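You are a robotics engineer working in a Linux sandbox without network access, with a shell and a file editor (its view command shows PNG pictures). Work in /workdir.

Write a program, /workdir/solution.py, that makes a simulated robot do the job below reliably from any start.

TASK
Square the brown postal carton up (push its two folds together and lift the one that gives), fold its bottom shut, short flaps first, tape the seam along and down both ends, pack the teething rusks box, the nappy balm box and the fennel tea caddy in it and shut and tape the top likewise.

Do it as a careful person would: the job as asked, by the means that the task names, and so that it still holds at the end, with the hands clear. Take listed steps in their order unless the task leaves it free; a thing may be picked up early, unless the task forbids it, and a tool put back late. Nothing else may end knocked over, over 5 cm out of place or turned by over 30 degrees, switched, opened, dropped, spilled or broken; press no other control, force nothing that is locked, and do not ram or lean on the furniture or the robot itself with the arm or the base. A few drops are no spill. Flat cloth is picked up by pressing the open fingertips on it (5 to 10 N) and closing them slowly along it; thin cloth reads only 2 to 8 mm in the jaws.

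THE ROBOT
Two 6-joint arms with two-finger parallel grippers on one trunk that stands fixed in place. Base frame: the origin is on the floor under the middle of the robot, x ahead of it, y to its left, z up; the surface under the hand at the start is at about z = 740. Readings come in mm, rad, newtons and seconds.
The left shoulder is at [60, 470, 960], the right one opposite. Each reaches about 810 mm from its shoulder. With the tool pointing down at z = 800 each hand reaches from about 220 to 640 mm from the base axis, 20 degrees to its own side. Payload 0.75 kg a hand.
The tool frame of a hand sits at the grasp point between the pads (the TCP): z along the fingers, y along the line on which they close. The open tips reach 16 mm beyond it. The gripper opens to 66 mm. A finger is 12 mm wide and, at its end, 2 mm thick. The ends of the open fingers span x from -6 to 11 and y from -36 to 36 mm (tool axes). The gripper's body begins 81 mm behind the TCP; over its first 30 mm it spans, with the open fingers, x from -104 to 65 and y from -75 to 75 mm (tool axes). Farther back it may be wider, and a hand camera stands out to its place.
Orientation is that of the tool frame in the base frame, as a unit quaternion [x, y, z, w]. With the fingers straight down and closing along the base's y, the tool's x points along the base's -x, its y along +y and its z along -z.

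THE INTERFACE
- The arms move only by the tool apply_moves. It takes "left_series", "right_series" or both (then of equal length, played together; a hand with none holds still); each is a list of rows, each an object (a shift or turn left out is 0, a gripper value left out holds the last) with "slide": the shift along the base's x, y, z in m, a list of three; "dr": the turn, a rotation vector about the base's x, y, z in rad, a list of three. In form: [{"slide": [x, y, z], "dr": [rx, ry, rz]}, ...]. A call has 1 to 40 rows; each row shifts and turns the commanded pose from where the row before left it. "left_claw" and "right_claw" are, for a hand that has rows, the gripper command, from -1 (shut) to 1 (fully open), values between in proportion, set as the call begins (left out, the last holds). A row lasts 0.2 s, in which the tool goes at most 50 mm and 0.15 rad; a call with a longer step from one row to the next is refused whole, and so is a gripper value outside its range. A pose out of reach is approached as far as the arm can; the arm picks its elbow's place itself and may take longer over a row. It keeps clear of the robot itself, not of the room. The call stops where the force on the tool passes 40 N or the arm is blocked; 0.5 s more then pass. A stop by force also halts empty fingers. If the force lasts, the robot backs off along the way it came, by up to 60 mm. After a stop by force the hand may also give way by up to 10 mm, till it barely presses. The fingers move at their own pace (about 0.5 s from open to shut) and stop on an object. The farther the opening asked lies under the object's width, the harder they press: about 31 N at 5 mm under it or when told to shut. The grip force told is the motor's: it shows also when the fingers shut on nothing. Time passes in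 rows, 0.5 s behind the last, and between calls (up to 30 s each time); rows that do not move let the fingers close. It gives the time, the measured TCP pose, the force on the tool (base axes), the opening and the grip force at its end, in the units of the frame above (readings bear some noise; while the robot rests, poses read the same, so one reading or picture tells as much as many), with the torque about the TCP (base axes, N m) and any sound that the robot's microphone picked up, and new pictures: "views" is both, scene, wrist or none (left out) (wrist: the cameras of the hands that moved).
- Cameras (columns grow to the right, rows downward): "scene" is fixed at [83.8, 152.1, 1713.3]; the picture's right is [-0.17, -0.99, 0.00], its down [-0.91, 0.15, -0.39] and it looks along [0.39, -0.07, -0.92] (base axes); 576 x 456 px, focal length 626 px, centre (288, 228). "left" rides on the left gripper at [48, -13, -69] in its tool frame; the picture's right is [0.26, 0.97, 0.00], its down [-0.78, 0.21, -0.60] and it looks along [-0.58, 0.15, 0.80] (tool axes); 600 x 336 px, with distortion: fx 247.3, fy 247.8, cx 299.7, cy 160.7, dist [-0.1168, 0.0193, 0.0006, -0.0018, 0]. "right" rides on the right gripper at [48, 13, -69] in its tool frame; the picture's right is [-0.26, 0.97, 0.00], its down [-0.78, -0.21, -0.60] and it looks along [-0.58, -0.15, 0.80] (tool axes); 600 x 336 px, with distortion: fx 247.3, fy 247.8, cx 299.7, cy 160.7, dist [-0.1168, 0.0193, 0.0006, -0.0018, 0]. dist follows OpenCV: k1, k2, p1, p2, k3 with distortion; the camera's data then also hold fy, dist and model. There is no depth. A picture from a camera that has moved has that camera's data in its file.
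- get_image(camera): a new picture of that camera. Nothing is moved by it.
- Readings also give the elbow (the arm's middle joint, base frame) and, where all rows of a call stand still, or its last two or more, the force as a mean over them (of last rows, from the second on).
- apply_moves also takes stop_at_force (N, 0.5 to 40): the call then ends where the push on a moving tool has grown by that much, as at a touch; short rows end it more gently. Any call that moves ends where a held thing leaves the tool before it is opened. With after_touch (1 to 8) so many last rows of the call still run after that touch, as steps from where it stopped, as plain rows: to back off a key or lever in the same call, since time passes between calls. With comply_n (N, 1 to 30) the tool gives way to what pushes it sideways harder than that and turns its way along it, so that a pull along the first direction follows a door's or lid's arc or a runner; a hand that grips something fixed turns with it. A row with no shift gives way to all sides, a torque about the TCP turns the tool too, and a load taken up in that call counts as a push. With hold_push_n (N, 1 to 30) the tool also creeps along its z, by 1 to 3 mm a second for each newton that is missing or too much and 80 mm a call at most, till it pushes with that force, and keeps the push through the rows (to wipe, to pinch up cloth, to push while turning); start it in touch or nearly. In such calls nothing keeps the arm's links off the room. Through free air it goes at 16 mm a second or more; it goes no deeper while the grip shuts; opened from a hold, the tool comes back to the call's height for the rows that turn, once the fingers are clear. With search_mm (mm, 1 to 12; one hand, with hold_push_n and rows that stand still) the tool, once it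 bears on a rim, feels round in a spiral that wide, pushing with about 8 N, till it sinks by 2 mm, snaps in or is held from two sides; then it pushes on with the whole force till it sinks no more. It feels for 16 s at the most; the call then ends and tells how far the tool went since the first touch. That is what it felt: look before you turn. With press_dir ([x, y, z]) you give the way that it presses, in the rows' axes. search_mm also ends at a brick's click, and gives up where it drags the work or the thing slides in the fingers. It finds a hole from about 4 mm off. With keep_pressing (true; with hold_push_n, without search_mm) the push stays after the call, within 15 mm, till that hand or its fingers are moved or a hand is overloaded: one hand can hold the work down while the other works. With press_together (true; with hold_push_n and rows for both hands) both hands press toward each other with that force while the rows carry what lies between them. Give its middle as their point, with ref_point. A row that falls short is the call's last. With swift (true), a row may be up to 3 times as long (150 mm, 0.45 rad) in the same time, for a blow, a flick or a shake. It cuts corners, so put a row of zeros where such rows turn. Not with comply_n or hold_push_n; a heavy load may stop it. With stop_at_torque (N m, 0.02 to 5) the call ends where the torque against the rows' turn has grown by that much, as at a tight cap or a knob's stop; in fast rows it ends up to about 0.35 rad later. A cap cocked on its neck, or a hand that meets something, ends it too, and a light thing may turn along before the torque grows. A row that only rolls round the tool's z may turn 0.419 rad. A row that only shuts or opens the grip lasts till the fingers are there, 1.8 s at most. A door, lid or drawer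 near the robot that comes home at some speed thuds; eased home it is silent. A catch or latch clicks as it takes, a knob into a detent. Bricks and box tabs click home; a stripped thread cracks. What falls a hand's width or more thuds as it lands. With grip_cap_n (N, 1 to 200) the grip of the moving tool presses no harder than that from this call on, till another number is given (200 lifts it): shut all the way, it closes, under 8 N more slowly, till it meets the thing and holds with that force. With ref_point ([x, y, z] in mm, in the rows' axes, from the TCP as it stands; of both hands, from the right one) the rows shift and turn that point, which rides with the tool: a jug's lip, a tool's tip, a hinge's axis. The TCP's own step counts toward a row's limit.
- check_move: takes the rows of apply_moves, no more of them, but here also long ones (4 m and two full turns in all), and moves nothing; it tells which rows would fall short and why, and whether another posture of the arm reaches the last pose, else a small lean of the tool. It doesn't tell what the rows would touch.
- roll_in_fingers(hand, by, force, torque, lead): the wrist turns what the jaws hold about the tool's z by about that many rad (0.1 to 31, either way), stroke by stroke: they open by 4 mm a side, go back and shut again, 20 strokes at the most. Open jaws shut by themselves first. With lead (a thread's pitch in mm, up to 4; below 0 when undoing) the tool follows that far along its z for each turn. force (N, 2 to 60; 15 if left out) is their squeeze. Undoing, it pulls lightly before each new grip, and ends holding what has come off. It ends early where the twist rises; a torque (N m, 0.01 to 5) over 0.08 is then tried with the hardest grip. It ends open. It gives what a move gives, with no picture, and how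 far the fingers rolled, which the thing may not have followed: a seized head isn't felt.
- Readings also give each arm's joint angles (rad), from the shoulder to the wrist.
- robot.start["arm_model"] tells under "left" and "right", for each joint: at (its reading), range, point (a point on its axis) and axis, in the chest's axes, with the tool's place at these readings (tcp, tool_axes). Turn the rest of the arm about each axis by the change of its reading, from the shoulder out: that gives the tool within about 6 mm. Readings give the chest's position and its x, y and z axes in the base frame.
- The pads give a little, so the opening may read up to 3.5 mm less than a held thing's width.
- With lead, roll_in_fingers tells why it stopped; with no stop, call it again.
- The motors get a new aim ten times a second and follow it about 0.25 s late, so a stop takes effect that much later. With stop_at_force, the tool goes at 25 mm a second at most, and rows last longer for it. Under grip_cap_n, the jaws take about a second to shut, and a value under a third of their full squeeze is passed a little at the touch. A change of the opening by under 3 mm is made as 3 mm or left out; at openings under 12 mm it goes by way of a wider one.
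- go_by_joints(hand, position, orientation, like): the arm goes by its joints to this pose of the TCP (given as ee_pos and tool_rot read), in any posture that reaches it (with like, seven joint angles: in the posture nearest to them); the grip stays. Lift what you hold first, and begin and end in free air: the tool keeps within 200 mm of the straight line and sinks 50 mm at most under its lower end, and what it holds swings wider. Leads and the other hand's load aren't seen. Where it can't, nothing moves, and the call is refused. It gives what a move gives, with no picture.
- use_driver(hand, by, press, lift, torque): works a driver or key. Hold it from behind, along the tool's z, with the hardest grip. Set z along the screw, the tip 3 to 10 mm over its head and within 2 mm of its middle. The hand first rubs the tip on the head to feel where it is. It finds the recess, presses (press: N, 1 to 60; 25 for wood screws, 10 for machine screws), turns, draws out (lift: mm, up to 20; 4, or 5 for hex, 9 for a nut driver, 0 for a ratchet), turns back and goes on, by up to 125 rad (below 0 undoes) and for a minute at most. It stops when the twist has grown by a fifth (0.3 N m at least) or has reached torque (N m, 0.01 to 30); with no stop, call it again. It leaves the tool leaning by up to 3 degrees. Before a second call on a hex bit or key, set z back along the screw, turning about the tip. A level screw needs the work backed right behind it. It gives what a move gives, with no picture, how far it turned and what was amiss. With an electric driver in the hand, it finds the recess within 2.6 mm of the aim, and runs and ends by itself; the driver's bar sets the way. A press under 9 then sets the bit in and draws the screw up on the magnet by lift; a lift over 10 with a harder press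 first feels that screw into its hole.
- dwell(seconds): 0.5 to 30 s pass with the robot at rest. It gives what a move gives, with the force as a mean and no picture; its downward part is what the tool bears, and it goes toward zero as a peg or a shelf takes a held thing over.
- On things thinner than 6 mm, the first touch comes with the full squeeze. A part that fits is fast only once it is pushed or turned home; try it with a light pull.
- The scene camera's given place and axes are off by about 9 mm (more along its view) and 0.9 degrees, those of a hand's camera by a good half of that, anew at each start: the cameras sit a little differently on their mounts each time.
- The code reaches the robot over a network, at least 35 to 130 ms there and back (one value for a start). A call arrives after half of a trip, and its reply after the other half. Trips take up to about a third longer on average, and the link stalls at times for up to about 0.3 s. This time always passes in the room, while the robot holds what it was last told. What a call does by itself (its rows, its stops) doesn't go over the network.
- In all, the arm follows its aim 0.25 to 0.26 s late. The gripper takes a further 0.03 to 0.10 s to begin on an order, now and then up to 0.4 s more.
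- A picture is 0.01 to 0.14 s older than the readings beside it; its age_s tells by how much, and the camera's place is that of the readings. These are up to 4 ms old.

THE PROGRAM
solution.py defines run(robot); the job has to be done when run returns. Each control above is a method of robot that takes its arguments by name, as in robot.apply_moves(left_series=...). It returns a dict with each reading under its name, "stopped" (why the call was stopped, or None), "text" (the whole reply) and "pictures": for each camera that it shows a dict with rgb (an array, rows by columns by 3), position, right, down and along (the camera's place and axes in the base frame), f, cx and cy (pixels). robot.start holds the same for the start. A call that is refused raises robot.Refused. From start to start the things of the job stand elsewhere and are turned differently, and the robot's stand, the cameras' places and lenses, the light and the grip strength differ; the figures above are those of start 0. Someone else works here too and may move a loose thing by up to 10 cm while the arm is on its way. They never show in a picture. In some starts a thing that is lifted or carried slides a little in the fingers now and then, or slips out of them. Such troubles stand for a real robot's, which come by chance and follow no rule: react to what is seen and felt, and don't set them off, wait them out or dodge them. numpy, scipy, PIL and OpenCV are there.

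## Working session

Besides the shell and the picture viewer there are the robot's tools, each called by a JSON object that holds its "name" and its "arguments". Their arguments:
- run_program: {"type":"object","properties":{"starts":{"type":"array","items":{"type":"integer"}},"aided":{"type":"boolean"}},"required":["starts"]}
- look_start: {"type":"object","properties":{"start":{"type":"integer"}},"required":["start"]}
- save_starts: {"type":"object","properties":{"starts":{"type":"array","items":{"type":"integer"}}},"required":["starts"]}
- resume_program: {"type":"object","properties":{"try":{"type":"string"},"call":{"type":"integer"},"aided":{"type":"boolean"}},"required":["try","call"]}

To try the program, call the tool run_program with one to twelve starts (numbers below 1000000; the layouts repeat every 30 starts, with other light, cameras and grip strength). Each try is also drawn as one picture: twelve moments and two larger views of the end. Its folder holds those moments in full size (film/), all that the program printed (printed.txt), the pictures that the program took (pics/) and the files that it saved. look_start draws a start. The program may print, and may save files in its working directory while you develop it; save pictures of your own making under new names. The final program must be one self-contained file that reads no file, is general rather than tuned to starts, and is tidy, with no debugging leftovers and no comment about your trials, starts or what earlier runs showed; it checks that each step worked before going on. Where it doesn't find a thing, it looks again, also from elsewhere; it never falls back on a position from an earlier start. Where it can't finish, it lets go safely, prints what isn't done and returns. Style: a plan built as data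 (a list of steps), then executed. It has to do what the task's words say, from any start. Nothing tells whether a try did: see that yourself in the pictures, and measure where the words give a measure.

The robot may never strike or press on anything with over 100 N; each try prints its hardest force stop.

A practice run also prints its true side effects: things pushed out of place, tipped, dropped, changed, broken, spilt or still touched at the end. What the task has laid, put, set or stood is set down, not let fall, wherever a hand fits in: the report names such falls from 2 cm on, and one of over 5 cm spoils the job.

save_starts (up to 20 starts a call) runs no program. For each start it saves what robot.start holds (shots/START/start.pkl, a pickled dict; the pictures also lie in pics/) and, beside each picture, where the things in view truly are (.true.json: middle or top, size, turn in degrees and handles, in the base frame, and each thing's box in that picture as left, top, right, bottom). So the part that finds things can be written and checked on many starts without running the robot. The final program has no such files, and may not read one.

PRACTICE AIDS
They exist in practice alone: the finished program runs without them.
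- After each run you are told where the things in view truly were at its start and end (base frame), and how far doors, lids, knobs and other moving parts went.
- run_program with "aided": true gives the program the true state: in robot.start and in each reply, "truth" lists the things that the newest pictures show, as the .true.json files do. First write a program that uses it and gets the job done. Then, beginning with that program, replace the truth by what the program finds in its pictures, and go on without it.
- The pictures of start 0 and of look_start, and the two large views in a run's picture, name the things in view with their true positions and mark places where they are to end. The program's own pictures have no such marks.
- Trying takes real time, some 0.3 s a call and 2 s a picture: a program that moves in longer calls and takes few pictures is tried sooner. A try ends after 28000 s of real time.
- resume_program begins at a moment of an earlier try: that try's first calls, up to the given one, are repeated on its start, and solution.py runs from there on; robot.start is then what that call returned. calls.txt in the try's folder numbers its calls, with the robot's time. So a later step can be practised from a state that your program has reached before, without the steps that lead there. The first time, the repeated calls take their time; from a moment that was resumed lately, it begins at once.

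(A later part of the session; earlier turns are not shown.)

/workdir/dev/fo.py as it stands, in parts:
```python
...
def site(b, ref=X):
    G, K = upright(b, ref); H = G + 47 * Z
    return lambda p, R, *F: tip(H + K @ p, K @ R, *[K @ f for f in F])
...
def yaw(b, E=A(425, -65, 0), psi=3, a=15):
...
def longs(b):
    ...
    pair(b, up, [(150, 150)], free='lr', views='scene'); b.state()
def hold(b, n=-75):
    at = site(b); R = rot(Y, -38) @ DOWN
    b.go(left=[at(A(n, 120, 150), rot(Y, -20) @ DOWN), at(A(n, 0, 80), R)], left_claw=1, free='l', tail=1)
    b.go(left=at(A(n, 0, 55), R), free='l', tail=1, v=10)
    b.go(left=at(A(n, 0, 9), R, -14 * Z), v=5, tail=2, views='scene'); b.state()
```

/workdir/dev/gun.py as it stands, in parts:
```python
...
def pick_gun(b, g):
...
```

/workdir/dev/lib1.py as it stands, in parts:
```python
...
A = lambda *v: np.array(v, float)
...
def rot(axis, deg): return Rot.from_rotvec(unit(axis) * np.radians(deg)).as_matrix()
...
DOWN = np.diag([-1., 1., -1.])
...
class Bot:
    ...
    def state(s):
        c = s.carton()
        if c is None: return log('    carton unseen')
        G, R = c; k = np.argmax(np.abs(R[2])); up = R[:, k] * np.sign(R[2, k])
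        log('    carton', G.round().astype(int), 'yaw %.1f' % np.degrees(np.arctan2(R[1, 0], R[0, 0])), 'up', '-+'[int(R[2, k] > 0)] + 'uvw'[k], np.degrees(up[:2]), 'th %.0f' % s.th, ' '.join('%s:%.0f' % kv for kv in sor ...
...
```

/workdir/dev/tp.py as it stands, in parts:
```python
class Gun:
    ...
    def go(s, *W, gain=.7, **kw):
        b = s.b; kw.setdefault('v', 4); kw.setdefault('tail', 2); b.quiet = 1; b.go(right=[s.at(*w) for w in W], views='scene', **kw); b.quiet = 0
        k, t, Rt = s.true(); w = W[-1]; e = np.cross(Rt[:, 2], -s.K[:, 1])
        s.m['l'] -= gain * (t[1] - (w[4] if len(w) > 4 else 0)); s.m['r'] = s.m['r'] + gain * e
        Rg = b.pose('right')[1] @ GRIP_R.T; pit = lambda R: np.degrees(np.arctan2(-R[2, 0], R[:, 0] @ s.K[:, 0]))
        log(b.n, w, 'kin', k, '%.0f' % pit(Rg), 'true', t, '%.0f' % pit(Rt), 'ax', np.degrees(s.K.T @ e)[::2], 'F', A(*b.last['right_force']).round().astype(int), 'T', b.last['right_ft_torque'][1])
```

```bash
cd /workdir; ls runs/047_start5 runs/049_start5; cat runs/047_start5/log.txt | head -60; cat dev/R; cat dev/dry.py; cat dev/geo.py
```

```text
runs/047_start5:
calls.txt
film
film.png
log.txt
pics
printed.txt
solution.py
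states.pkl

runs/049_start5:
calls.txt
film
film.png
log.txt
pics
printed.txt
solution.py
states.pkl
1 l [340 -65 1020] e [-4.1 0.7 3.9] 1.0 F [1 -7 4]
2 l [341 -67 987] e [-2.7 -1.5 -3.5] 0.6 F [6 -24 3]
3 l [340 -66 947] e [-4.1 -0.3 1.9] 2.9 F [4 -9 26]
carton [428 -66 876] yaw -178.0 up -v [-0. 0.] th 91 bb:91 bt:2 fb:90 ft:-2 lb:101 rb:96
4 r [497 -446 903] e [0.8 -2.3 2.1] 0.8 F [-3 -2 2]
5 r [496 -444 817] e [-0.4 -1.2 1. ] 0.3 F [1 -1 4]
6 r [495 -444 773] e [-1.2 -0.6 1.6] 0.3 F [2 0 4]
7 r [494 -443 772] e [-1.5 -0.1 1.3] 1.0 F [-1 -1 4]
8 r [477 -410 851] e [-3.7 0.3 -2.3] 0.7 F [-11 1 -2]
gun [3.7 -1.1 2.8] h [3.1 5.9 2.4] -3.0 33 [732.0, 948.0] w 21.7 []
9 r [502 -417 933] e [-4.3 0.1 -3.6] 1.1 F [-14 3 -4]
gun [0.9 2. 4.3] h [0.5 7.3 4.1] -8.0 63 [752.0, 1070.0] w 21.7 []
10 r [546 -466 1026] e [-2.1 0.5 -3.1] 1.1 F [-16 6 -4]
gun [-2.3 0.1 3.9] h [-2.8 4.7 4.8] 17.0 91 [827.0, 1157.0] w 21.7 []
11 (110, 40, 60, (0, 0), -100) kin [106.1 -91.8 40.1] 61 true [97.7 -93.9 40.6] 65 ax [-1.8 0.3] F [13 4 -4] T 0.22
12 (110, 40, 55) kin [107.8 -0.6 45.5] 55 true [100.7 -2.9 44.8] 59 ax [-0.9 0.2] F [-11 -7 -5] T 0.21
13 (110, 25, 55) kin [110. 2.4 32.4] 55 true [101.8 1. 30.6] 59 ax [-0.9 0.2] F [1 -1 0] T 0.26
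>> heard rip
14 (110, 12, 55, (0, -10)) kin [110.6 -0.5 9.6] 54 true [105.2 -3.8 9.8] 57 ax [2.1 -1.1] F [3 2 13] T -0.48
15 (100, 12, 55, (0, -10)) kin [107.4 -4. 8.9] 52 true [104.6 -3.4 9.1] 55 ax [0.2 0. ] F [8 5 8] T -0.71
>> heard rip
16 (85, 12, 55, (0, -10)) kin [96. -5.6 7.3] 52 true [97.9 -4.9 10.3] 53 ax [0.4 0.5] F [9 3 6] T -0.77
17 (70, 12, 55, (0, -10)) kin [82. -4.2 6.9] 52 true [82.9 -3.4 10. ] 54 ax [0.4 0.4] F [8 4 6] T -0.72
>> heard rip
18 (55, 12, 55, (0, -10)) kin [66.4 -1.6 6.5] 52 true [68.9 -2. 9.3] 53 ax [0.5 0.3] F [8 4 7] T -0.79
19 (55, 50, 55) kin [56. 12.7 47.7] 55 true [47.9 12.4 46.6] 60 ax [-2.6 0.1] F [2 2 -10] T 0.2
>> heard snap
20 (55, 50, 55, (0, 0), -120) kin [55.7 -116.2 49.4] 55 true [49.8 -115.6 49.1] 59 ax [-0.9 -0.6] F [7 2 -7] T 0.21
21 (40, 30, 55) kin [39.4 4.7 33.4] 55 true [32.9 3.1 32.8] 59 ax [-0.6 -0.3] F [-7 -6 -5] T 0.16
>> heard rip
22 (40, 12, 55, (0, -4)) kin [40.1 0.8 10.7] 54 true [32.8 0.7 9.8] 59 ax [0.3 -0.3] F [2 -1 3] T -0.04
23 (25, 12, 55, (0, -4)) kin [31.2 -3.3 10.8] 54 true [23.7 -3.3 9.8] 59 ax [0.2 0.7] F [11 8 -1] T -0.04
24 (10, 12, 55, (0, -4)) kin [28.5 -7.8 13.5] 53 true [22.9 -6.3 12.5] 58 ax [-0.8 1.8] F [16 11 1] T -0.34
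25 (-5, 12, 55, (0, -4)) kin [23.9 -12.3 16.6] 53 true [16.7 -12.5 14.8] 57 ax [0.2 1.7] F [18 7 2] T -0.36
26 (-5, 50, 55) kin [1.2 12.1 46.6] 55 true [-6.8 11. 44.6] 59 ax [0.3 -2.2] F [4 1 -10] T 0.09
27 (-5, 50, 55, (0, 0), -120) kin [-2.9 -109. 51.2] 55 true [-15.6 -42.4 59. ] 59 ax [-20.1 -3.4] F [11 4 -4] T 0.28
carton [428 -67 876] yaw -177.8 up -v [0. -0.] th 91 bb:91 bt:3 fb:91 ft:-2 lb:106 rb:99
#!/usr/bin/env python3
# R RUN CALL [v]: build solution.py with the Bot state of that moment, then dry-run it
import sys,os
sys.path.insert(0,'/workdir/dev'); import dry
d,S=dry.states(sys.argv[1]); t={int(l.split()[0]):float(l.split()[1]) for l in open(d+'/calls.txt')}; t[0]=0
st=min([s for s in S if s['time_s']<=t[int(sys.argv[2])]+.15][::-1],key=lambda s:abs(s['time_s']-t[int(sys.argv[2])]))
os.chdir('/workdir/dev'); src=''.join(open(f).read() for f in open('FILES').read().split())
if 'bot' in st: src+='\nSTATE = %r\n'%st['bot']
open('/workdir/solution.py','w').write(src)
os.system('python3 dry.py %s 2>&1 | grep -v roller | tail -40'%' '.join(sys.argv[1:]))
# dry.py RUN CALL : run solution.py against a perfect follower from that call's saved state
import sys,os,pickle,glob,runpy,numpy as np
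from scipy.spatial.transform import Rotation as Rot
def states(run):
    d=glob.glob('/workdir/runs/%s*'%run)[0]; S=[]
    with open(d+'/states.pkl','rb') as f:
        while True:
            try: S.append(pickle.load(f))
            except EOFError: break
    return d,S
if __name__=='__main__':
    d,S=states(sys.argv[1]); t={int(l.split()[0]):float(l.split()[1]) for l in open(d+'/calls.txt')}; t[0]=0
    st=min(S,key=lambda s:abs(s['time_s']-t[int(sys.argv[2])])); st.setdefault('stopped',None); st['text']=''
    os.makedirs('/tmp/dry',exist_ok=True); os.chdir('/tmp/dry'); [os.remove(f) for f in glob.glob('*')]
    M=runpy.run_path('/workdir/solution.py'); low={}
    class R:
        start=st
        def dwell(s,**k): return st
        get_image=dwell
        def dry(s,b,T,cm):
            for h in T:
                q=b.q(h)
                for p,Rr,F in cm[h]: q=M['ik'](h,p,Rr,q)
                st[h+'_ee_pos']=list(p); st[h+'_tool_rot']=Rot.from_matrix(Rr).as_quat(); st[h+'_joint angles']=list(np.insert(q,2,0))
            st['stopped']=None; b.last=st
    try: M['run'](R())
    finally: os.system("grep -v carton log.txt | %s | sed 's/ e \\[.*\\] w/ w/' | cut -c1-200"%('cat' if len(sys.argv)>3 else "grep '!!'"))
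# offline clearance model (dev only)
def _box(x, y, d, n=6):
    g = np.array(np.meshgrid(*[np.linspace(a, b, max(2, int(abs(b - a) / n) + 1)) for a, b in (x, y, d)], indexing='ij')).reshape(3, -1).T
    m = np.any([np.isclose(g[:, i], v) for i, r in enumerate((x, y, d)) for v in r], 0); g = g[m]; g[:, 2] = 16 - g[:, 2]; return g
def handpts(h, w):
    f = np.vstack([_box((-6 - 24 * min(1, d / 68), 6 + 24 * min(1, d / 68)), (w / 2, w / 2 + 3 + 25 * min(1, d / 68)), (d, d + .1)) for d in range(0, 95, 5)]); f = np.r_[f, f * A(1, -1, 1)]
    return dict(tip=f[f[:, 2] > -5], fin=f[f[:, 2] <= -5], rail=_box((-35, 22), (-76, 76), (95, 125)), body=_box((-35, 25), (-35, 35), (125, 230), 10), cube=_box((45, 68), (13 * SG[h] - 12, 13 * SG[h] + 12), (88, 112)), d405=_box((-104, -35), (-21, 21), (105, 165)))
def panels(H, K, an):
    """H: centre at the short hinge level; an: near, far, left, right flap angles."""
    P = {}
    for nm, o, half, ax, a, dz in (('near', -X, 121.75, 82, an[0], 0), ('far', X, 121.75, 82, an[1], 0), ('left', Y, 86.75, 120, an[2], 3.5), ('right', -Y, 86.75, 120, an[3], 3.5)):
        e = np.cross(Z, o); d = Z * cosd(a) - o * sind(a); c = o * half + dz * Z
        P[nm + 'F'] = (H + K @ (c + 43 * d), K @ np.column_stack([e, d, np.cross(e, d)]), A(ax, 43, 1.75))
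        P[nm + 'W'] = (H + K @ (c - 92 * Z), K @ np.column_stack([e, Z, o]), A(ax + 3, 92, 1.75))
    P['slab'] = (A(-100, 0, 783), np.eye(3), A(260, 600, 50)); P['table'] = (A(600, 0, 690), np.eye(3), A(400, 900, 50))
    return P
def clear(h, p, R, w, P, lim=15):
    out = []
    for k, pts in handpts(h, w).items():
        W = p + pts @ R.T
        for nm, (c, B, s) in P.items():
            d = np.linalg.norm(np.maximum(np.abs((W - c) @ B) - s, 0), axis=1).min()
            if d < lim and not (k == 'tip' and nm[-1] == 'F'): out.append('%s-%s:%d' % (k, nm, d))
    return ' '.join(out)
def armpts(h, p, R, w):
    q = ik(h, p, R); W = np.vstack([p + v[::3] @ R.T for v in handpts(h, w).values()])
    if q is not None:
        E, Wr = fk(h, q, True)[3:]; a = unit(E - Wr); B = frame(a, np.cross(a, Z + .01 * X))
        W = np.r_[W, [Wr + t * a + 32 * B @ A(np.cos(k), np.sin(k), 0) for t in range(-20, 300, 20) for k in range(6)]]
    return W
def apart(l, r, wl=0, wr=0):
    from scipy.spatial import cKDTree
    return cKDTree(armpts('left', *l[:2], wl)).query(armpts('right', *r[:2], wr))[0].min()
def info(h, p, R, near=None):
    D = np.linalg.norm(p - R @ A(0, 0, 199.7) - A(60, -470 * SG[h], 960)); q = ik(h, p, R, near)
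    return 'D%d q%s' % (D, None if q is None else np.degrees(q[3:]).round().astype(int))
```

```bash
cd /workdir; cat runs/049_start5/log.txt; cat runs/050_start5/log.txt; cat runs/042_start5/log.txt | tail -40
```

```text
carton [346 -22 876] yaw -94.6 up -v [-0. 0.] th 88 bb:-17 fb:-15 lb:99 rb:97
carton [372 -56 876] yaw -177.6 up -v [-0. -0.] th 92 bb:-20 fb:-14 lb:99 rb:97
carton [372 -56 876] yaw -177.6 up -v [-0. 0.] th 92 bb:-15 fb:-14 lb:99 rb:97
carton [372 -56 876] yaw -177.6 up -v [-0. 0.] th 92 bb:-15 fb:-14 lb:99 rb:97
carton [371 -58 876] yaw -178.8 up -v [-0. 0.] th 91 bb:26 fb:25 lb:99 rb:96
carton [371 -58 876] yaw -178.7 up -v [-0. -0.] th 91 bb:73 fb:78 lb:99 rb:96
carton [371 -58 876] yaw -178.7 up -v [-0. -0.] th 91 bb:91 fb:90 lb:99 rb:96
carton [372 -59 876] yaw -177.9 up -v [-0. -0.] th 90 bb:53 fb:53 lb:99 rb:96
carton [372 -59 876] yaw -177.9 up -v [-0. -0.] th 90 bb:53 fb:53 lb:99 rb:96
carton [372 -64 876] yaw -177.9 up -v [-0. -0.] th 90 bb:91 bt:3 fb:90 ft:-2 lb:99 rb:97
gun [5.3 -1. 3.7] h [3.8 5.6 2.9] -3.0 33 [732.0, 949.0] w 21.7 []
gun [1.6 1.8 5.3] h [1.2 6.3 5.6] -8.0 63 [752.0, 1070.0] w 21.7 []
gun [-2. 0.2 4.4] h [-2.6 4.8 5.3] 17.0 91 [827.0, 1157.0] w 21.7 []
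26 (160, 40, 75, (0, 0), -100) kin [157.7 -91.1 47.4] 75 true [147.7 -93.5 49.8] 79 ax [-2.2 -0.3] F [-12 -3 -8] T 0.17
27 (160, 40, 75) kin [158.3 0.4 42.8] 75 true [147.5 -3.6 45. ] 79 ax [-1. -0.2] F [-12 -7 -7] T 0.21
28 (160, 20, 75) kin [161. 3.2 23.2] 75 true [150. -2. 25.1] 80 ax [-0. 0.5] F [1 -1 0] T 0.14
29 (160, -50, 75) kin [161.5 3. -46.7] 75 true [152. -0.7 -43.9] 80 ax [0.1 -0. ] F [-2 0 0] T 0.03
30 (155, -50, 75) kin [154.6 3. -57.6] 76 true [143.6 0.6 -54.3] 81 ax [0.1 -0. ] F [18 8 -6] T 0.13
>> heard rip
31 (144, -50, 75, (-9, 0)) kin [123. 13.7 -56.5] 78 true [136. 8.6 -53.1] 76 ax [-0.7 -2.6] F [20 7 -5] T -0.94
>> heard rip
32 (144, -35, 75, (-9, 0)) kin [121.3 12.6 -42.5] 78 true [135.7 7.9 -39.2] 76 ax [-0.4 -2.5] F [7 1 -12] T -0.8
33 (144, -20, 75, (-9, 0)) kin [120.3 10.6 -28.1] 79 true [133.9 5.6 -25.1] 76 ax [-0.2 -1.7] F [9 1 -12] T -0.8
carton [372 -63 876] yaw -177.9 up -v [0.1 -0. ] th 90 bb:91 bt:2 fb:91 ft:-2 lb:99 rb:97
1 (144, -62, 75, (0, 0)) kin [143.8 2.6 -56.8] 74 true [135.1 -0.4 -53.3] 79 ax [-0.3 -0. ] F [17 7 -7] T -0.01
2 (144, -62, 75, (-1, 0)) kin [143.5 2.4 -57.5] 74 true [135.6 -0.8 -54.5] 78 ax [-0.2 -0.4] F [9 4 -9] T -0.35
3 (144, -62, 75, (-2, 0)) kin [143. 2.4 -57.5] 74 true [134.6 0.5 -54.5] 78 ax [-0.6 0. ] F [18 7 -7] T -0.44
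4 (144, -62, 75, (-3, 0)) kin [141.5 2.5 -56.7] 74 true [133.6 0.2 -53.5] 78 ax [-0.5 -0.3] F [6 1 -8] T -0.54
5 (144, -62, 75, (-4, 0)) kin [140.1 3.2 -57.7] 74 true [134.1 0.9 -54.7] 78 ax [-0.4 -0.6] F [15 5 -6] T -0.61
6 (144, -62, 75, (-5, 0)) kin [138.7 4.3 -57.3] 74 true [133.8 2.7 -53.8] 77 ax [-0.8 -0.9] F [15 7 -7] T -0.86
7 (144, -62, 75, (-6, 0)) kin [135. 5.1 -57.2] 75 true [134.2 2.8 -54. ] 77 ax [-0.4 -0.7] F [14 4 -8] T -0.81
8 (144, -62, 75, (-7, 0)) kin [128.5 7. -58. ] 76 true [135.2 5.8 -55.3] 76 ax [-0.7 -0.9] F [10 2 -10] T -0.83
9 (144, -62, 75, (-8, 0)) kin [125.9 8. -58.1] 76 true [134.9 5.7 -54.3] 76 ax [-0.3 -1.2] F [19 6 -8] T -0.79
10 (144, -62, 75, (-9, 0)) kin [122.4 8.1 -58.1] 77 true [135.3 5.1 -54.5] 75 ax [-0.4 -0.5] F [21 7 -7] T -0.92
>> heard rip
11 (144, -52, 75, (-9, 0)) kin [119.4 8.1 -49.3] 77 true [133. 4.6 -45.5] 75 ax [0.2 -1.2] F [12 3 -10] T -0.83
>> heard rip
12 (144, -42, 75, (-7, 0)) kin [119.4 7. -37.7] 77 true [135.4 4.2 -34.6] 74 ax [-0. -0.5] F [8 2 -10] T -0.52
13 (144, -32, 75, (-6, 0)) kin [120.1 5.7 -28.8] 77 true [134.2 2.7 -26.5] 75 ax [0.2 0.1] F [8 3 -10] T -0.39
14 (144, -22, 75, (-5, 0)) kin [120.5 3.6 -19.3] 78 true [135.1 1.1 -16.5] 75 ax [0.1 0.5] F [6 2 -10] T -0.15
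15 (144, -12, 75, (-5, 0)) kin [121.1 4.3 -8.6] 77 true [132.7 0.9 -6.3] 76 ax [0.2 0.2] F [5 3 -10] T -0.23
16 (144, -2, 75, (-5, 0)) kin [119.2 5. 4.5] 78 true [127.1 1.1 6. ] 77 ax [0.1 0.2] F [5 2 -9] T -0.11
17 (134, 12, 68, (-2, -4)) kin [115.7 -4.5 11.6] 70 true [109.3 -6.8 10.3] 74 ax [1.2 0.8] F [13 8 1] T 0.11
>> heard snap, rip
18 (115, 12, 60, (-2, -4)) kin [102.5 -4.6 12.7] 61 true [95.4 -5.7 9.5] 65 ax [0.4 1.2] F [12 6 0] T -0.1
19 (95, 12, 60, (-2, -3)) kin [81.7 -1.6 12.9] 61 true [77.5 -2.4 10.6] 65 ax [0.3 0.5] F [11 6 -2] T -0.03
20 (75, 12, 60, (-2, -2)) kin [59.8 -0.4 12.8] 61 true [53.3 -1.7 10.4] 66 ax [0.3 0.3] F [12 8 -4] T 0.13
21 (55, 12, 60, (-2, -1)) kin [38. 1.2 13.7] 62 true [31.1 1.5 11.2] 67 ax [-0.6 0.6] F [10 7 -4] T 0.13
22 (35, 12, 60, (-2, 0)) kin [19.5 2.7 17.9] 62 true [12. 1. 15.3] 66 ax [-0.5 0.3] F [10 7 -4] T 0.11
23 (35, 20, 60) kin [30.9 -4. 25.8] 60 true [22.4 -4.2 21.6] 65 ax [0.2 0.7] F [3 1 -10] T 0.28
24 (35, 20, 75) kin [30.8 0.4 30.2] 74 true [21.4 -2. 29.8] 79 ax [0.1 0.2] F [-9 -6 -6] T 0.15
25 (35, 20, 90) kin [31.6 2.6 31. ] 89 true [21.5 0. 35.2] 93 ax [-0.2 -0.2] F [-11 -6 -7] T 0.08
26 (35, 20, 105) kin [31.3 1.3 32.7] 104 true [20.1 -1.7 40.6] 108 ax [-0.3 -0.4] F [-12 -6 -7] T -0.01
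27 (35, 20, 120) kin [31.7 2.3 30.3] 118 true [22.8 -2.7 40.1] 122 ax [0.2 -0.4] F [-17 -8 -7] T -0.22
>> heard snap
28 (35, 60, 70, (0, 0), -120) kin [30.3 -113.7 70.8] 70 true [22.2 -114.5 69.3] 74 ax [0. 0.7] F [10 5 -2] T 0.14
2 r [456 -110 1053] e [-0.4 -1.4 9.3] 0.4 F [-11 -5 -4] w 39.5 q [27 24 69 46 76 -61]
3 l [236 -12 1010] e [0.2 0.8 4.2] 0.6 F [0 -2 4] w 39.3 q [75 25 65 -14 81 162]
3 r [446 -63 1006] e [-1.7 0.9 4.4] 0.5 F [2 0 4] w 39.5 q [32 28 72 47 67 -62]
4 l [235 -12 1008] e [-1.4 1.2 1.6] 0.2 F [-3 8 2] w 2.5 q [75 26 65 -13 82 162]
4 r [451 -66 1004] e [2.8 -1.9 2.6] 1.2 F [2 -2 5] w 2.7 q [32 29 72 47 67 -64]
carton [345 -22 876] yaw -94.6 up -v [-0. 0.] th 88 bb:-17 fb:-14 lb:99 rb:97
5 l [421 43 1009] e [1.1 0.4 2.6] 1.2 F [-10 11 -4] w 2.5 q [46 36 47 12 86 49]
5 r [396 -169 1011] e [1.4 4.7 9.1] 2.1 F [-2 -4 6] w 2.7 q [52 -3 116 -48 33 87]
carton [428 -60 876] yaw -177.5 up -v [-0. 0.] th 92 bb:-21 fb:-14 lb:99 rb:97
6 l [420 43 1007] e [-0.6 -0.2 0.9] 0.5 F [-6 5 -2] w 39.3 q [46 36 47 12 87 48]
6 r [396 -170 1005] e [1.8 3.4 3.7] 1.1 F [1 2 3] w 39.7 q [52 -3 117 -48 33 89]
carton [428 -60 876] yaw -177.5 up -v [-0. 0.] th 92 bb:-15 fb:-14 lb:99 rb:97
7 l [422 56 1054] e [-0. -0.2 -0.3] 0.7 F [-12 12 -7] w 39.3 q [45 37 37 12 96 49]
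7 r [360 -186 1036] e [0.4 -1.5 -0.1] 0.3 F [5 8 0] w 39.7 q [56 -11 119 -44 41 86]
carton [428 -60 876] yaw -177.5 up -v [-0. 0.] th 92 bb:-15 fb:-14 lb:99 rb:97
8 l [421 119 1062] e [0.8 -0.8 -3.5] 0.3 F [10 -7 2] w 59.5 q [32 12 83 36 65 114]
8 r [437 -240 1064] e [0.6 0.2 -1.3] 0.1 F [-8 -2 -4] w 59.7 q [15 7 89 40 77 95]
9 l [421 74 1000] e [-0.9 -0.4 2.7] 0.2 F [-7 6 0] w 59.5 q [33 17 95 63 48 90]
9 r [433 -195 997] e [-0.8 1.1 -0.3] 0.3 F [-8 -4 -1] w 59.7 q [16 13 102 61 65 76]
10 l [433 14 1001] e [7.7 7. 1.8] 0.8 F [-9 13 1] w 59.3 q [41 27 74 40 52 116]
10 r [436 -133 999] e [4.5 -5.1 0.3] 0.9 F [-9 -9 1] w 59.7 q [27 16 91 47 60 95]
carton [427 -62 876] yaw -178.8 up -v [0. -0.] th 92 bb:25 fb:25 lb:99 rb:96
11 l [428 -18 956] e [1.3 2.1 -3.2] 0.8 F [-5 7 5] w 59.1 q [45 35 65 30 54 127]
11 r [430 -100 958] e [0.3 -0.1 -1.5] 1.8 F [-1 -1 7] w 60.0 q [34 22 87 38 56 102]
carton [427 -62 876] yaw -178.9 up -v [-0. -0.] th 91 bb:73 fb:80 lb:99 rb:96
12 l [427 -19 947] e [0.6 1.7 1.4] 0.8 F [2 -3 13] w 59.1 q [46 36 64 27 55 128]
12 r [428 -102 941] e [-2. -1.3 -4.6] 2.6 F [2 3 10] w 60.0 q [34 23 88 36 55 102]
carton [427 -62 876] yaw -178.9 up -v [-0. -0.] th 91 bb:91 fb:90 lb:99 rb:96
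13 l [426 -3 988] e [0.5 1.5 -4.3] 0.6 F [12 -12 0] w 59.5 q [43 30 70 36 53 121]
13 r [430 -117 991] e [-0.1 -0.6 -1.7] 0.2 F [11 7 -1] w 59.7 q [30 18 89 44 59 99]
carton [428 -63 876] yaw -178.1 up -v [0. -0.] th 91 bb:53 fb:53 lb:99 rb:96
14 l [421 101 1080] e [0.3 1.7 -5.6] 0.5 F [6 -3 -1] w 59.5 q [34 14 76 34 67 120]
14 r [435 -222 1084] e [0.1 -1.7 -2.1] 0.4 F [1 1 -5] w 59.7 q [17 8 85 40 78 100]
carton [428 -63 876] yaw -178.1 up -v [0. -0.] th 91 bb:53 fb:53 lb:99 rb:96
15 l [380 249 1052] e [0.1 -0.9 2.3] 0.6 F [11 -6 3] w 59.5 q [34 6 84 0 90 35]
15 r [380 -329 1001] e [-0.4 0.6 0.7] 0.4 F [10 4 2] w 59.7 q [24 -1 103 0 78 23]
16 l [341 -65 1019] e [-2.8 0.5 3.4] 0.6 F [-5 18 -4] w 65.9 q [74 50 26 -36 92 70]
17 l [343 -67 987] e [-0.6 -1.1 -4. ] 0.6 F [6 -24 3] w 65.9 q [74 50 34 -37 87 74]
18 l [340 -66 947] e [-3.5 -0.4 1.9] 3.1 F [3 -6 25] w 65.4 q [73 48 44 -35 79 80]
carton [428 -66 876] yaw -178.0 up -v [-0. 0.] th 91 bb:91 bt:2 fb:90 ft:-2 lb:101 rb:96
```

```bash
cd /workdir; tail -22 runs/049_start5/solution.py | cut -c1-260; echo ----; tail -16 runs/047_start5/solution.py | cut -c1-260; cat runs/049_start5/printed.txt | tail -20; ls pics | tail -20
```

```text
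        Rt = Rot.align_vectors([d, z * 60], [A(-93.7, -17.5, 0), Z * 60])[0].as_matrix()
        return k, s.K.T @ (c + Rt @ ROLLER - s.H), Rt
    def go(s, *W, gain=.7, **kw):
        b = s.b; kw.setdefault('v', 4); kw.setdefault('tail', 2); b.quiet = 1; b.go(right=[s.at(*w) for w in W], views='scene', **kw); b.quiet = 0
        k, t, Rt = s.true(); w = W[-1]; e = np.cross(Rt[:, 2], -s.K[:, 1])
        s.m['l'] -= gain * (t[1] - (w[4] if len(w) > 4 else 0)); s.m['r'] = s.m['r'] + gain * e
        Rg = b.pose('right')[1] @ GRIP_R.T; pit = lambda R: np.degrees(np.arctan2(-R[2, 0], R[:, 0] @ s.K[:, 0]))
        log(b.n, w, 'kin', k, '%.0f' % pit(Rg), 'true', t, '%.0f' % pit(Rt), 'ax', np.degrees(s.K.T @ e)[::2], 'F', A(*b.last['right_force']).round().astype(int), 'T', b.last['right_ft_torque'][1])
def run(robot):
    b = Bot(robot); b.quiet = 1
    yaw(b, E=A(368, -60, 0)); longs(b)
    b.go(right=(A(380, -330, 1000), DOWN), left=(A(380, 250, 1050), DOWN), free='lr', views='scene')
    hold(b, -70)
    pick_gun(b, dict(centre=(534, -415, 769), yaw=15)); g = Gun(b)
    g.go((150, 40, 70, (0, 0), -220), (160, 40, 75, (0, 0), -100), v=30, gain=0, free='r')
    g.go((160, 40, 75), v=12); g.go((160, 20, 75)); g.go((160, -50, 75), v=8)
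    for p, F in ((75, 9), (87, 6), (98, 6)):
        g.go((155, -50, p), v=8); heard = []
        for w in ((144, -50, p, (-F, 0)), (144, -35, p, (-F, 0)), (144, -20, p, (-F, 0))): g.go(w, gain=.3); heard.append(b.last.get('heard'))
        b.state()
        if any(heard): break
        g.go((155, -20, p), v=8, gain=0)
----
        s.m['l'] -= gain * (t[1] - (w[4] if len(w) > 4 else 0)); s.m['r'] = s.m['r'] + gain * e
        Rg = b.pose('right')[1] @ GRIP_R.T; pit = lambda R: np.degrees(np.arctan2(-R[2, 0], R[:, 0] @ s.K[:, 0]))
        log(b.n, w, 'kin', k, '%.0f' % pit(Rg), 'true', t, '%.0f' % pit(Rt), 'ax', np.degrees(s.K.T @ e)[::2], 'F', A(*b.last['right_force']).round().astype(int), 'T', b.last['right_ft_torque'][1])
def run(robot):
    b = Bot(robot)
    hold(b)
    pick_gun(b, dict(centre=(534, -415, 769), yaw=15)); g = Gun(b)
    g.go((100, 40, 70, (0, 0), -220), (110, 40, 60, (0, 0), -100), v=30, gain=0, free='r')
    g.go((110, 40, 55), v=12)
    g.go((110, 25, 55))
    g.go((110, 12, 55, (0, -10)))
    for n in (100, 85, 70, 55): g.go((n, 12, 55, (0, -10)))
    g.go((55, 50, 55)); g.go((55, 50, 55, (0, 0), -120), v=15, gain=0)
    g.go((40, 30, 55), v=15); g.go((40, 12, 55, (0, -4)))
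    for n in (25, 10, -5): g.go((n, 12, 55, (0, -4)))
    g.go((-5, 50, 55)); g.go((-5, 50, 55, (0, 0), -120), v=15, gain=0); b.state()
a.png
b.png
s0.png
sheet0.png
sheet12.png
sheet18.png
sheet6.png
```

View /workdir/start0/pics/000_scene.png

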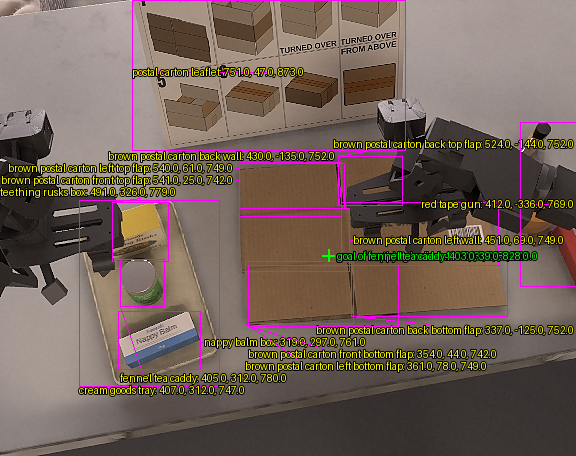

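View /workdir/runs/049_start5/film.png

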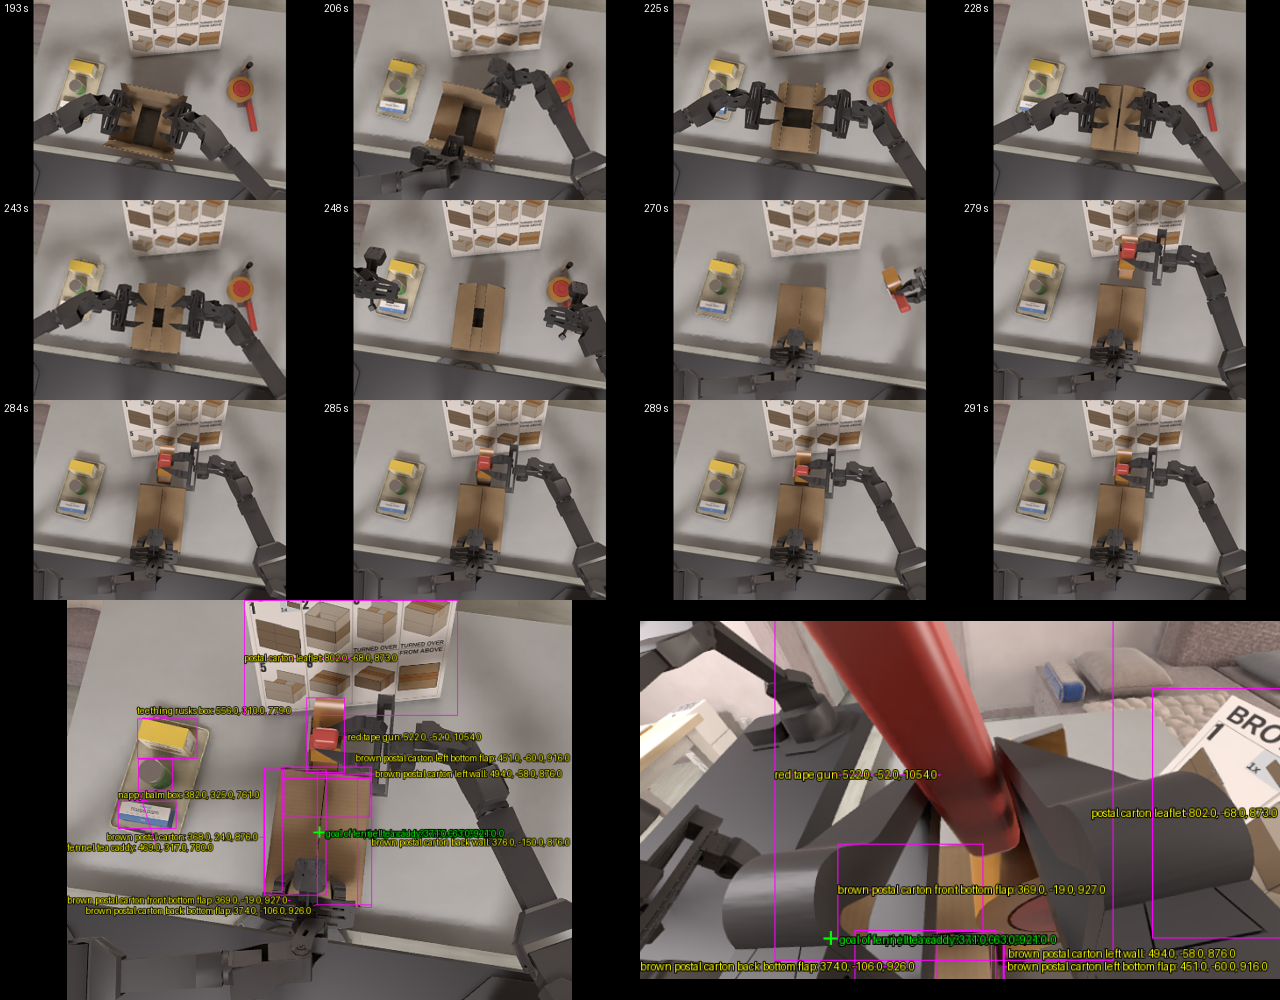

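```bash
cd /workdir
python3 - <<'E'
s=open('dev/fo.py').read()
i=s.index('def hold(')
s=s[:i]+'''def hold(b, n=-75):
    at = site(b); R = rot(Z, -25) @ rot(Y, -38) @ DOWN
    b.go(left=[at(A(n, 120, 150), rot(Z, -25) @ rot(Y, -20) @ DOWN), at(A(n, 0, 80), R)], left_claw=1, free='l', tail=1)
    b.go(left=at(A(n, 0, 55), R), free='l', tail=1, v=10)
    b.go(left=at(A(n, 0, 9), R, -14 * Z), v=5, tail=2, views='scene'); b.state()
'''
open('dev/fo.py','w').write(s)
E
cat > dev/m.py <<'E'
def run(robot):
    b = Bot(robot); b.quiet = 1
    yaw(b, E=A(402, -57, 0), psi=5); longs(b)
    b.go(right=(A(380, -330, 1000), DOWN), left=(A(380, 250, 1050), DOWN), free='lr', views='scene')
    b.quiet = 0; b.more = 1; hold(b, -70); b.quiet = 1
    pick_gun(b, dict(centre=(534, -415, 769), yaw=15)); g = Gun(b)
    g.go((150, 40, 70, (0, 0), -220), (160, 40, 75, (0, 0), -100), v=30, gain=0, free='r')
    g.go((160, 40, 75), v=12); g.go((160, 20, 75)); g.go((160, -55, 75), v=8)
    g.go((144, -55, 75, (-10, 0)), gain=.5)
    for z in (-35, -15, 0): g.go((144, z, 75, (-10, 0)), gain=.5)
    g.go((140, 9, 73, (-9, -6)), (132, 12, 70, (-7, -10)), gain=.3, v=2); b.state()
    g.go((110, 12, 62, (-3, -10)), gain=.3)
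    for n in (85, 60, 40): g.go((n, 12, 58, (-3, -10)), gain=.5)
    b.state()
E
dev/R 040 50
```

```text
!! joints left [266.5 23.2 1060.5] [69.2 3.9 93.1 -16.9 48.5 167.4] [71.7 4. 93.3 -21.7 49.4 178.4]
!! reach right [449.1 -92. 1053.4]
Traceback (most recent call last):
  File "/workdir/dev/dry.py", line 26, in <module>
    try: M['run'](R())
         ~~~~~~~~^^^^^
  File "/workdir/solution.py", line 318, in run
    yaw(b, E=A(402, -57, 0), psi=5); longs(b)
                                     ~~~~~^^^
  File "/workdir/solution.py", line 286, in longs
    pair(b, up, [(170, 130)], left_claw=.8, right_claw=.8, free='lr')
    ~~~~^^^^^^^^^^^^^^^^^^^^^^^^^^^^^^^^^^^^^^^^^^^^^^^^^^^^^^^^^^^^^
  File "/workdir/solution.py", line 241, in pair
    def pair(b, f, W, **kw): return b.go(**{h: [f(s, *w) for w in W] for h, s in HAND}, **kw)
                                    ~~~~^^^^^^^^^^^^^^^^^^^^^^^^^^^^^^^^^^^^^^^^^^^^^^^^^^^^^
  File "/workdir/solution.py", line 90, in go
    if q1 is None: log('!! reach', tag, h, p); raise RuntimeError('reach ' + tag)
                                               ^^^^^^^^^^^^^^^^^^^^^^^^^^^^^^^^^^
RuntimeError: reach 
```

{"name": "resume_program", "arguments": {"try": "040_start5", "call": 50, "aided": true}}

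```text
start 5: the program ran to its end; ended at 306 s after 39 calls; force stops 0; side effects: parcel back bottom is still touched; parcel front bottom is still touched; parcel gun is still touched; picture: runs/051_start5/film.png
truly, at the start (base frame, mm): brown postal carton middle [446.0, 0.0, 742.0], turned -89.0 degrees; teething rusks box middle [556.0, 310.0, 779.0], turned -95.0 degrees; brown postal carton inside top [401.0, -1.0, 828.0], turned -89.0 degrees; nappy balm box middle [382.0, 325.0, 761.0], turned -91.0 degrees; fennel tea caddy middle [469.0, 317.0, 780.0], turned -95.0 degrees; brown postal carton front bottom flap middle [352.0, -2.0, 742.0], turned to 0.0 degrees (shut 90.0, open 0.0); brown postal carton left bottom flap middle [355.0, 33.0, 749.0], turned to 0.0 degrees (shut 90.0, open 0.0); brown postal carton back bottom flap middle [356.0, -172.0, 752.0], turned to 0.0 degrees (shut 90.0, open 0.0); brown postal carton left wall middle [445.0, 35.0, 749.0], turned to 2.0 degrees (shut 90.0, open 0.0); brown postal carton back wall middle [450.0, -170.0, 752.0], turned to 178.0 degrees (shut 90.0, open 0.0); brown postal carton left top flap middle [535.0, 38.0, 749.0], turned to 0.0 degrees (shut 90.0, open 0.0); brown postal carton front top flap middle [540.0, 3.0, 742.0], turned to 0.0 degrees (shut 90.0, open 0.0); brown postal carton back top flap middle [544.0, -167.0, 752.0], turned to 0.0 degrees (shut 90.0, open 0.0); cream goods tray middle [471.0, 317.0, 747.0], turned -95.0 degrees
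truly, at the end (base frame, mm): brown postal carton middle [394.0, 29.0, 876.0], turned -175.0 degrees; teething rusks box middle [556.0, 310.0, 779.0], turned -95.0 degrees; brown postal carton inside top [401.0, -57.0, 921.0], turned -175.0 degrees; nappy balm box middle [382.0, 325.0, 761.0], turned -91.0 degrees; fennel tea caddy middle [469.0, 317.0, 780.0], turned -95.0 degrees; brown postal carton right bottom flap middle [323.0, -64.0, 915.0], turned to 101.4 degrees (shut 90.0, open 0.0); red tape gun middle [426.0, -40.0, 1074.0], turned 8.0 degrees; brown postal carton right wall middle [280.0, -67.0, 876.0], turned to 90.2 degrees (shut 90.0, open 0.0); brown postal carton front bottom flap middle [398.0, -14.0, 926.0], turned to 90.9 degrees (shut 90.0, open 0.0); brown postal carton back bottom flap middle [406.0, -101.0, 926.0], turned to 91.0 degrees (shut 90.0, open 0.0); brown postal carton back wall middle [409.0, -144.0, 876.0], turned to 89.8 degrees (shut 90.0, open 0.0); brown postal carton left bottom flap middle [481.0, -51.0, 914.0], turned to 102.6 degrees (shut 90.0, open 0.0); brown postal carton right top flap middle [280.0, -67.0, 786.0], turned to 0.0 degrees (shut 90.0, open 0.0); brown postal carton front top flap middle [394.0, 31.0, 783.0], turned to -1.7 degrees (shut 90.0, open 0.0); brown postal carton back top flap middle [409.0, -142.0, 783.0], turned to 2.7 degrees (shut 90.0, open 0.0); brown postal carton left wall middle [523.0, -47.0, 876.0], turned to 90.2 degrees (shut 90.0, open 0.0)
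truly, parts that move: brown postal carton front bottom flap turns from 90 (shut) to 0 (open) degrees: 0 at the start, -14.4 to 90.9 on the way, 90.9 at the end; brown postal carton left bottom flap turns from 90 (shut) to 0 (open) degrees: 0 at the start, 0 to 105.1 on the way, 102.6 at the end; brown postal carton back bottom flap turns from 90 (shut) to 0 (open) degrees: 0 at the start, -20.4 to 91 on the way, 91 at the end; brown postal carton left wall turns from 90 (shut) to 0 (open) degrees: 2 at the start, 2 to 92.1 on the way, 90.2 at the end; brown postal carton back wall turns from 90 (shut) to 0 (open) degrees: 178 at the start, 87.9 to 178 on the way, 89.8 at the end; brown postal carton left top flap turns from 90 (shut) to 0 (open) degrees: 0 at the start, 0 to 0 on the way, -0 at the end; brown postal carton front top flap turns from 90 (shut) to 0 (open) degrees: 0 at the start, -2.6 to 1.6 on the way, -1.7 at the end; brown postal carton back top flap turns from 90 (shut) to 0 (open) degrees: 0 at the start, -0.4 to 3.7 on the way, 2.7 at the end
```

```bash
cd /workdir; dev/L
```

```text
carton [345 -23 876] yaw -95.1 up -v [-0. 0.] th 89 bb:-17 fb:-14 ft:2 lb:99 rb:97
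carton [405 -52 876] yaw -175.5 up -v [-0. -0.] th 92 bb:-20 fb:-14 lb:99 rb:97
carton [405 -52 876] yaw -175.5 up -v [-0. -0.] th 92 bb:-15 fb:-14 lb:99 rb:97
carton [405 -52 876] yaw -175.5 up -v [-0. -0.] th 92 bb:-15 fb:-14 lb:99 rb:97
carton [404 -55 876] yaw -176.6 up -v [-0. 0.] th 91 bb:26 fb:26 lb:99 rb:96
carton [404 -54 876] yaw -176.7 up -v [-0. -0.] th 91 bb:71 fb:79 lb:99 rb:96
carton [404 -54 876] yaw -176.5 up -v [0. -0.] th 91 bb:91 fb:90 lb:99 rb:96
carton [405 -55 876] yaw -175.7 up -v [-0. 0.] th 91 bb:53 fb:53 lb:99 rb:96
carton [405 -55 876] yaw -175.7 up -v [-0. 0.] th 91 bb:53 fb:53 lb:99 rb:96
16 l [323 -56 1018] e [-2.8 0.9 2.1] 0.7 F [-4 13 -2] w 65.9 q [73 30 62 -32 65 60]
17 l [325 -57 994] e [-0.9 -0.8 3. ] 0.3 F [-1 -3 4] w 65.9 q [73 32 65 -34 62 63]
18 l [322 -59 947] e [-4.3 -2.1 2.3] 2.6 F [3 -8 29] w 65.5 q [73 34 70 -34 56 68]
carton [406 -58 876] yaw -175.5 up -v [0. -0.] th 90 bb:91 bt:3 fb:91 ft:-2 lb:99 rb:96
gun [4.6 -1. 3.7] h [3.2 5.5 2.8] -3.0 33 [732.0, 948.0] w 21.7 []
gun [1.4 1.3 5.6] h [0.3 6.4 5.9] -8.0 63 [752.0, 1070.0] w 21.7 []
gun [-2.6 -0.4 4.8] h [-3. 4.1 5.4] 16.0 90 [827.0, 1157.0] w 21.7 []
26 (160, 40, 75, (0, 0), -100) kin [160. -90.3 49.2] 75 true [148.8 -94. 51.8] 79 ax [-2.4 -0.4] F [1 0 -3] T 0.18
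27 (160, 40, 75) kin [157.7 0.4 43.1] 75 true [145.8 -4.6 45. ] 80 ax [-0.9 -0. ] F [-19 -8 -10] T 0.12
28 (160, 20, 75) kin [157.5 2.3 11.2] 76 true [146.1 -1.7 13.5] 81 ax [-0.2 -0.1] F [24 10 -1] T 0.11
29 (160, -55, 75) kin [158. 2.3 -61.3] 76 true [147.1 -1.3 -57.4] 81 ax [0.1 0.4] F [4 3 -2] T 0.08
30 (144, -55, 75, (-10, 0)) kin [116.7 13.3 -64.6] 80 true [135.1 6.5 -60.2] 76 ax [-0.1 -2.4] F [20 7 -7] T -0.93
>> heard rip
31 (144, -35, 75, (-10, 0)) kin [115.4 15. -46. ] 80 true [134.5 6.5 -42.4] 76 ax [0.3 -2.2] F [11 3 -10] T -0.86
>> heard rip
32 (144, -15, 75, (-10, 0)) kin [115. 14.6 -25.2] 79 true [133.9 7.3 -21.5] 75 ax [-0.2 -1.8] F [9 3 -9] T -0.85
>> heard rip
33 (144, 0, 75, (-10, 0)) kin [113.4 11.9 -9.8] 79 true [132.6 3.9 -6.5] 75 ax [-0. -1.] F [12 4 -9] T -0.86
34 (132, 12, 70, (-7, -10)) kin [110.9 -17.6 -33. ] 75 true [134.4 -25.4 -28.2] 69 ax [5.9 0.8] F [22 8 -5] T -0.66
carton [405 -57 876] yaw -175.4 up -v [0. -0.] th 90 bb:91 bt:3 fb:91 lb:100 rb:97
35 (110, 12, 62, (-3, -10)) kin [110.5 -23.2 -32.5] 64 true [135.2 -28. -23.5] 58 ax [3.2 3.4] F [19 6 -6] T -0.71
36 (85, 12, 58, (-3, -10)) kin [93.9 -22.7 -30.7] 59 true [135.4 -25.5 -12.1] 48 ax [1.9 3.1] F [21 6 -7] T -0.94
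37 (60, 12, 58, (-3, -10)) kin [78.1 -16.6 -29.5] 58 true [129.4 -18. -5. ] 44 ax [1.3 2. ] F [20 6 -8] T -1.1
>> heard rip
38 (40, 12, 58, (-3, -10)) kin [31.2 19.5 -16.6] 60 true [88. 20.8 9.2] 44 ax [-1.4 -1.5] F [10 6 1] T -0.61
carton [401 -57 876] yaw -175.3 up -v [0.1 0. ] th 90 bb:91 bt:3 fb:91 ft:-2 lb:103 rb:101
```

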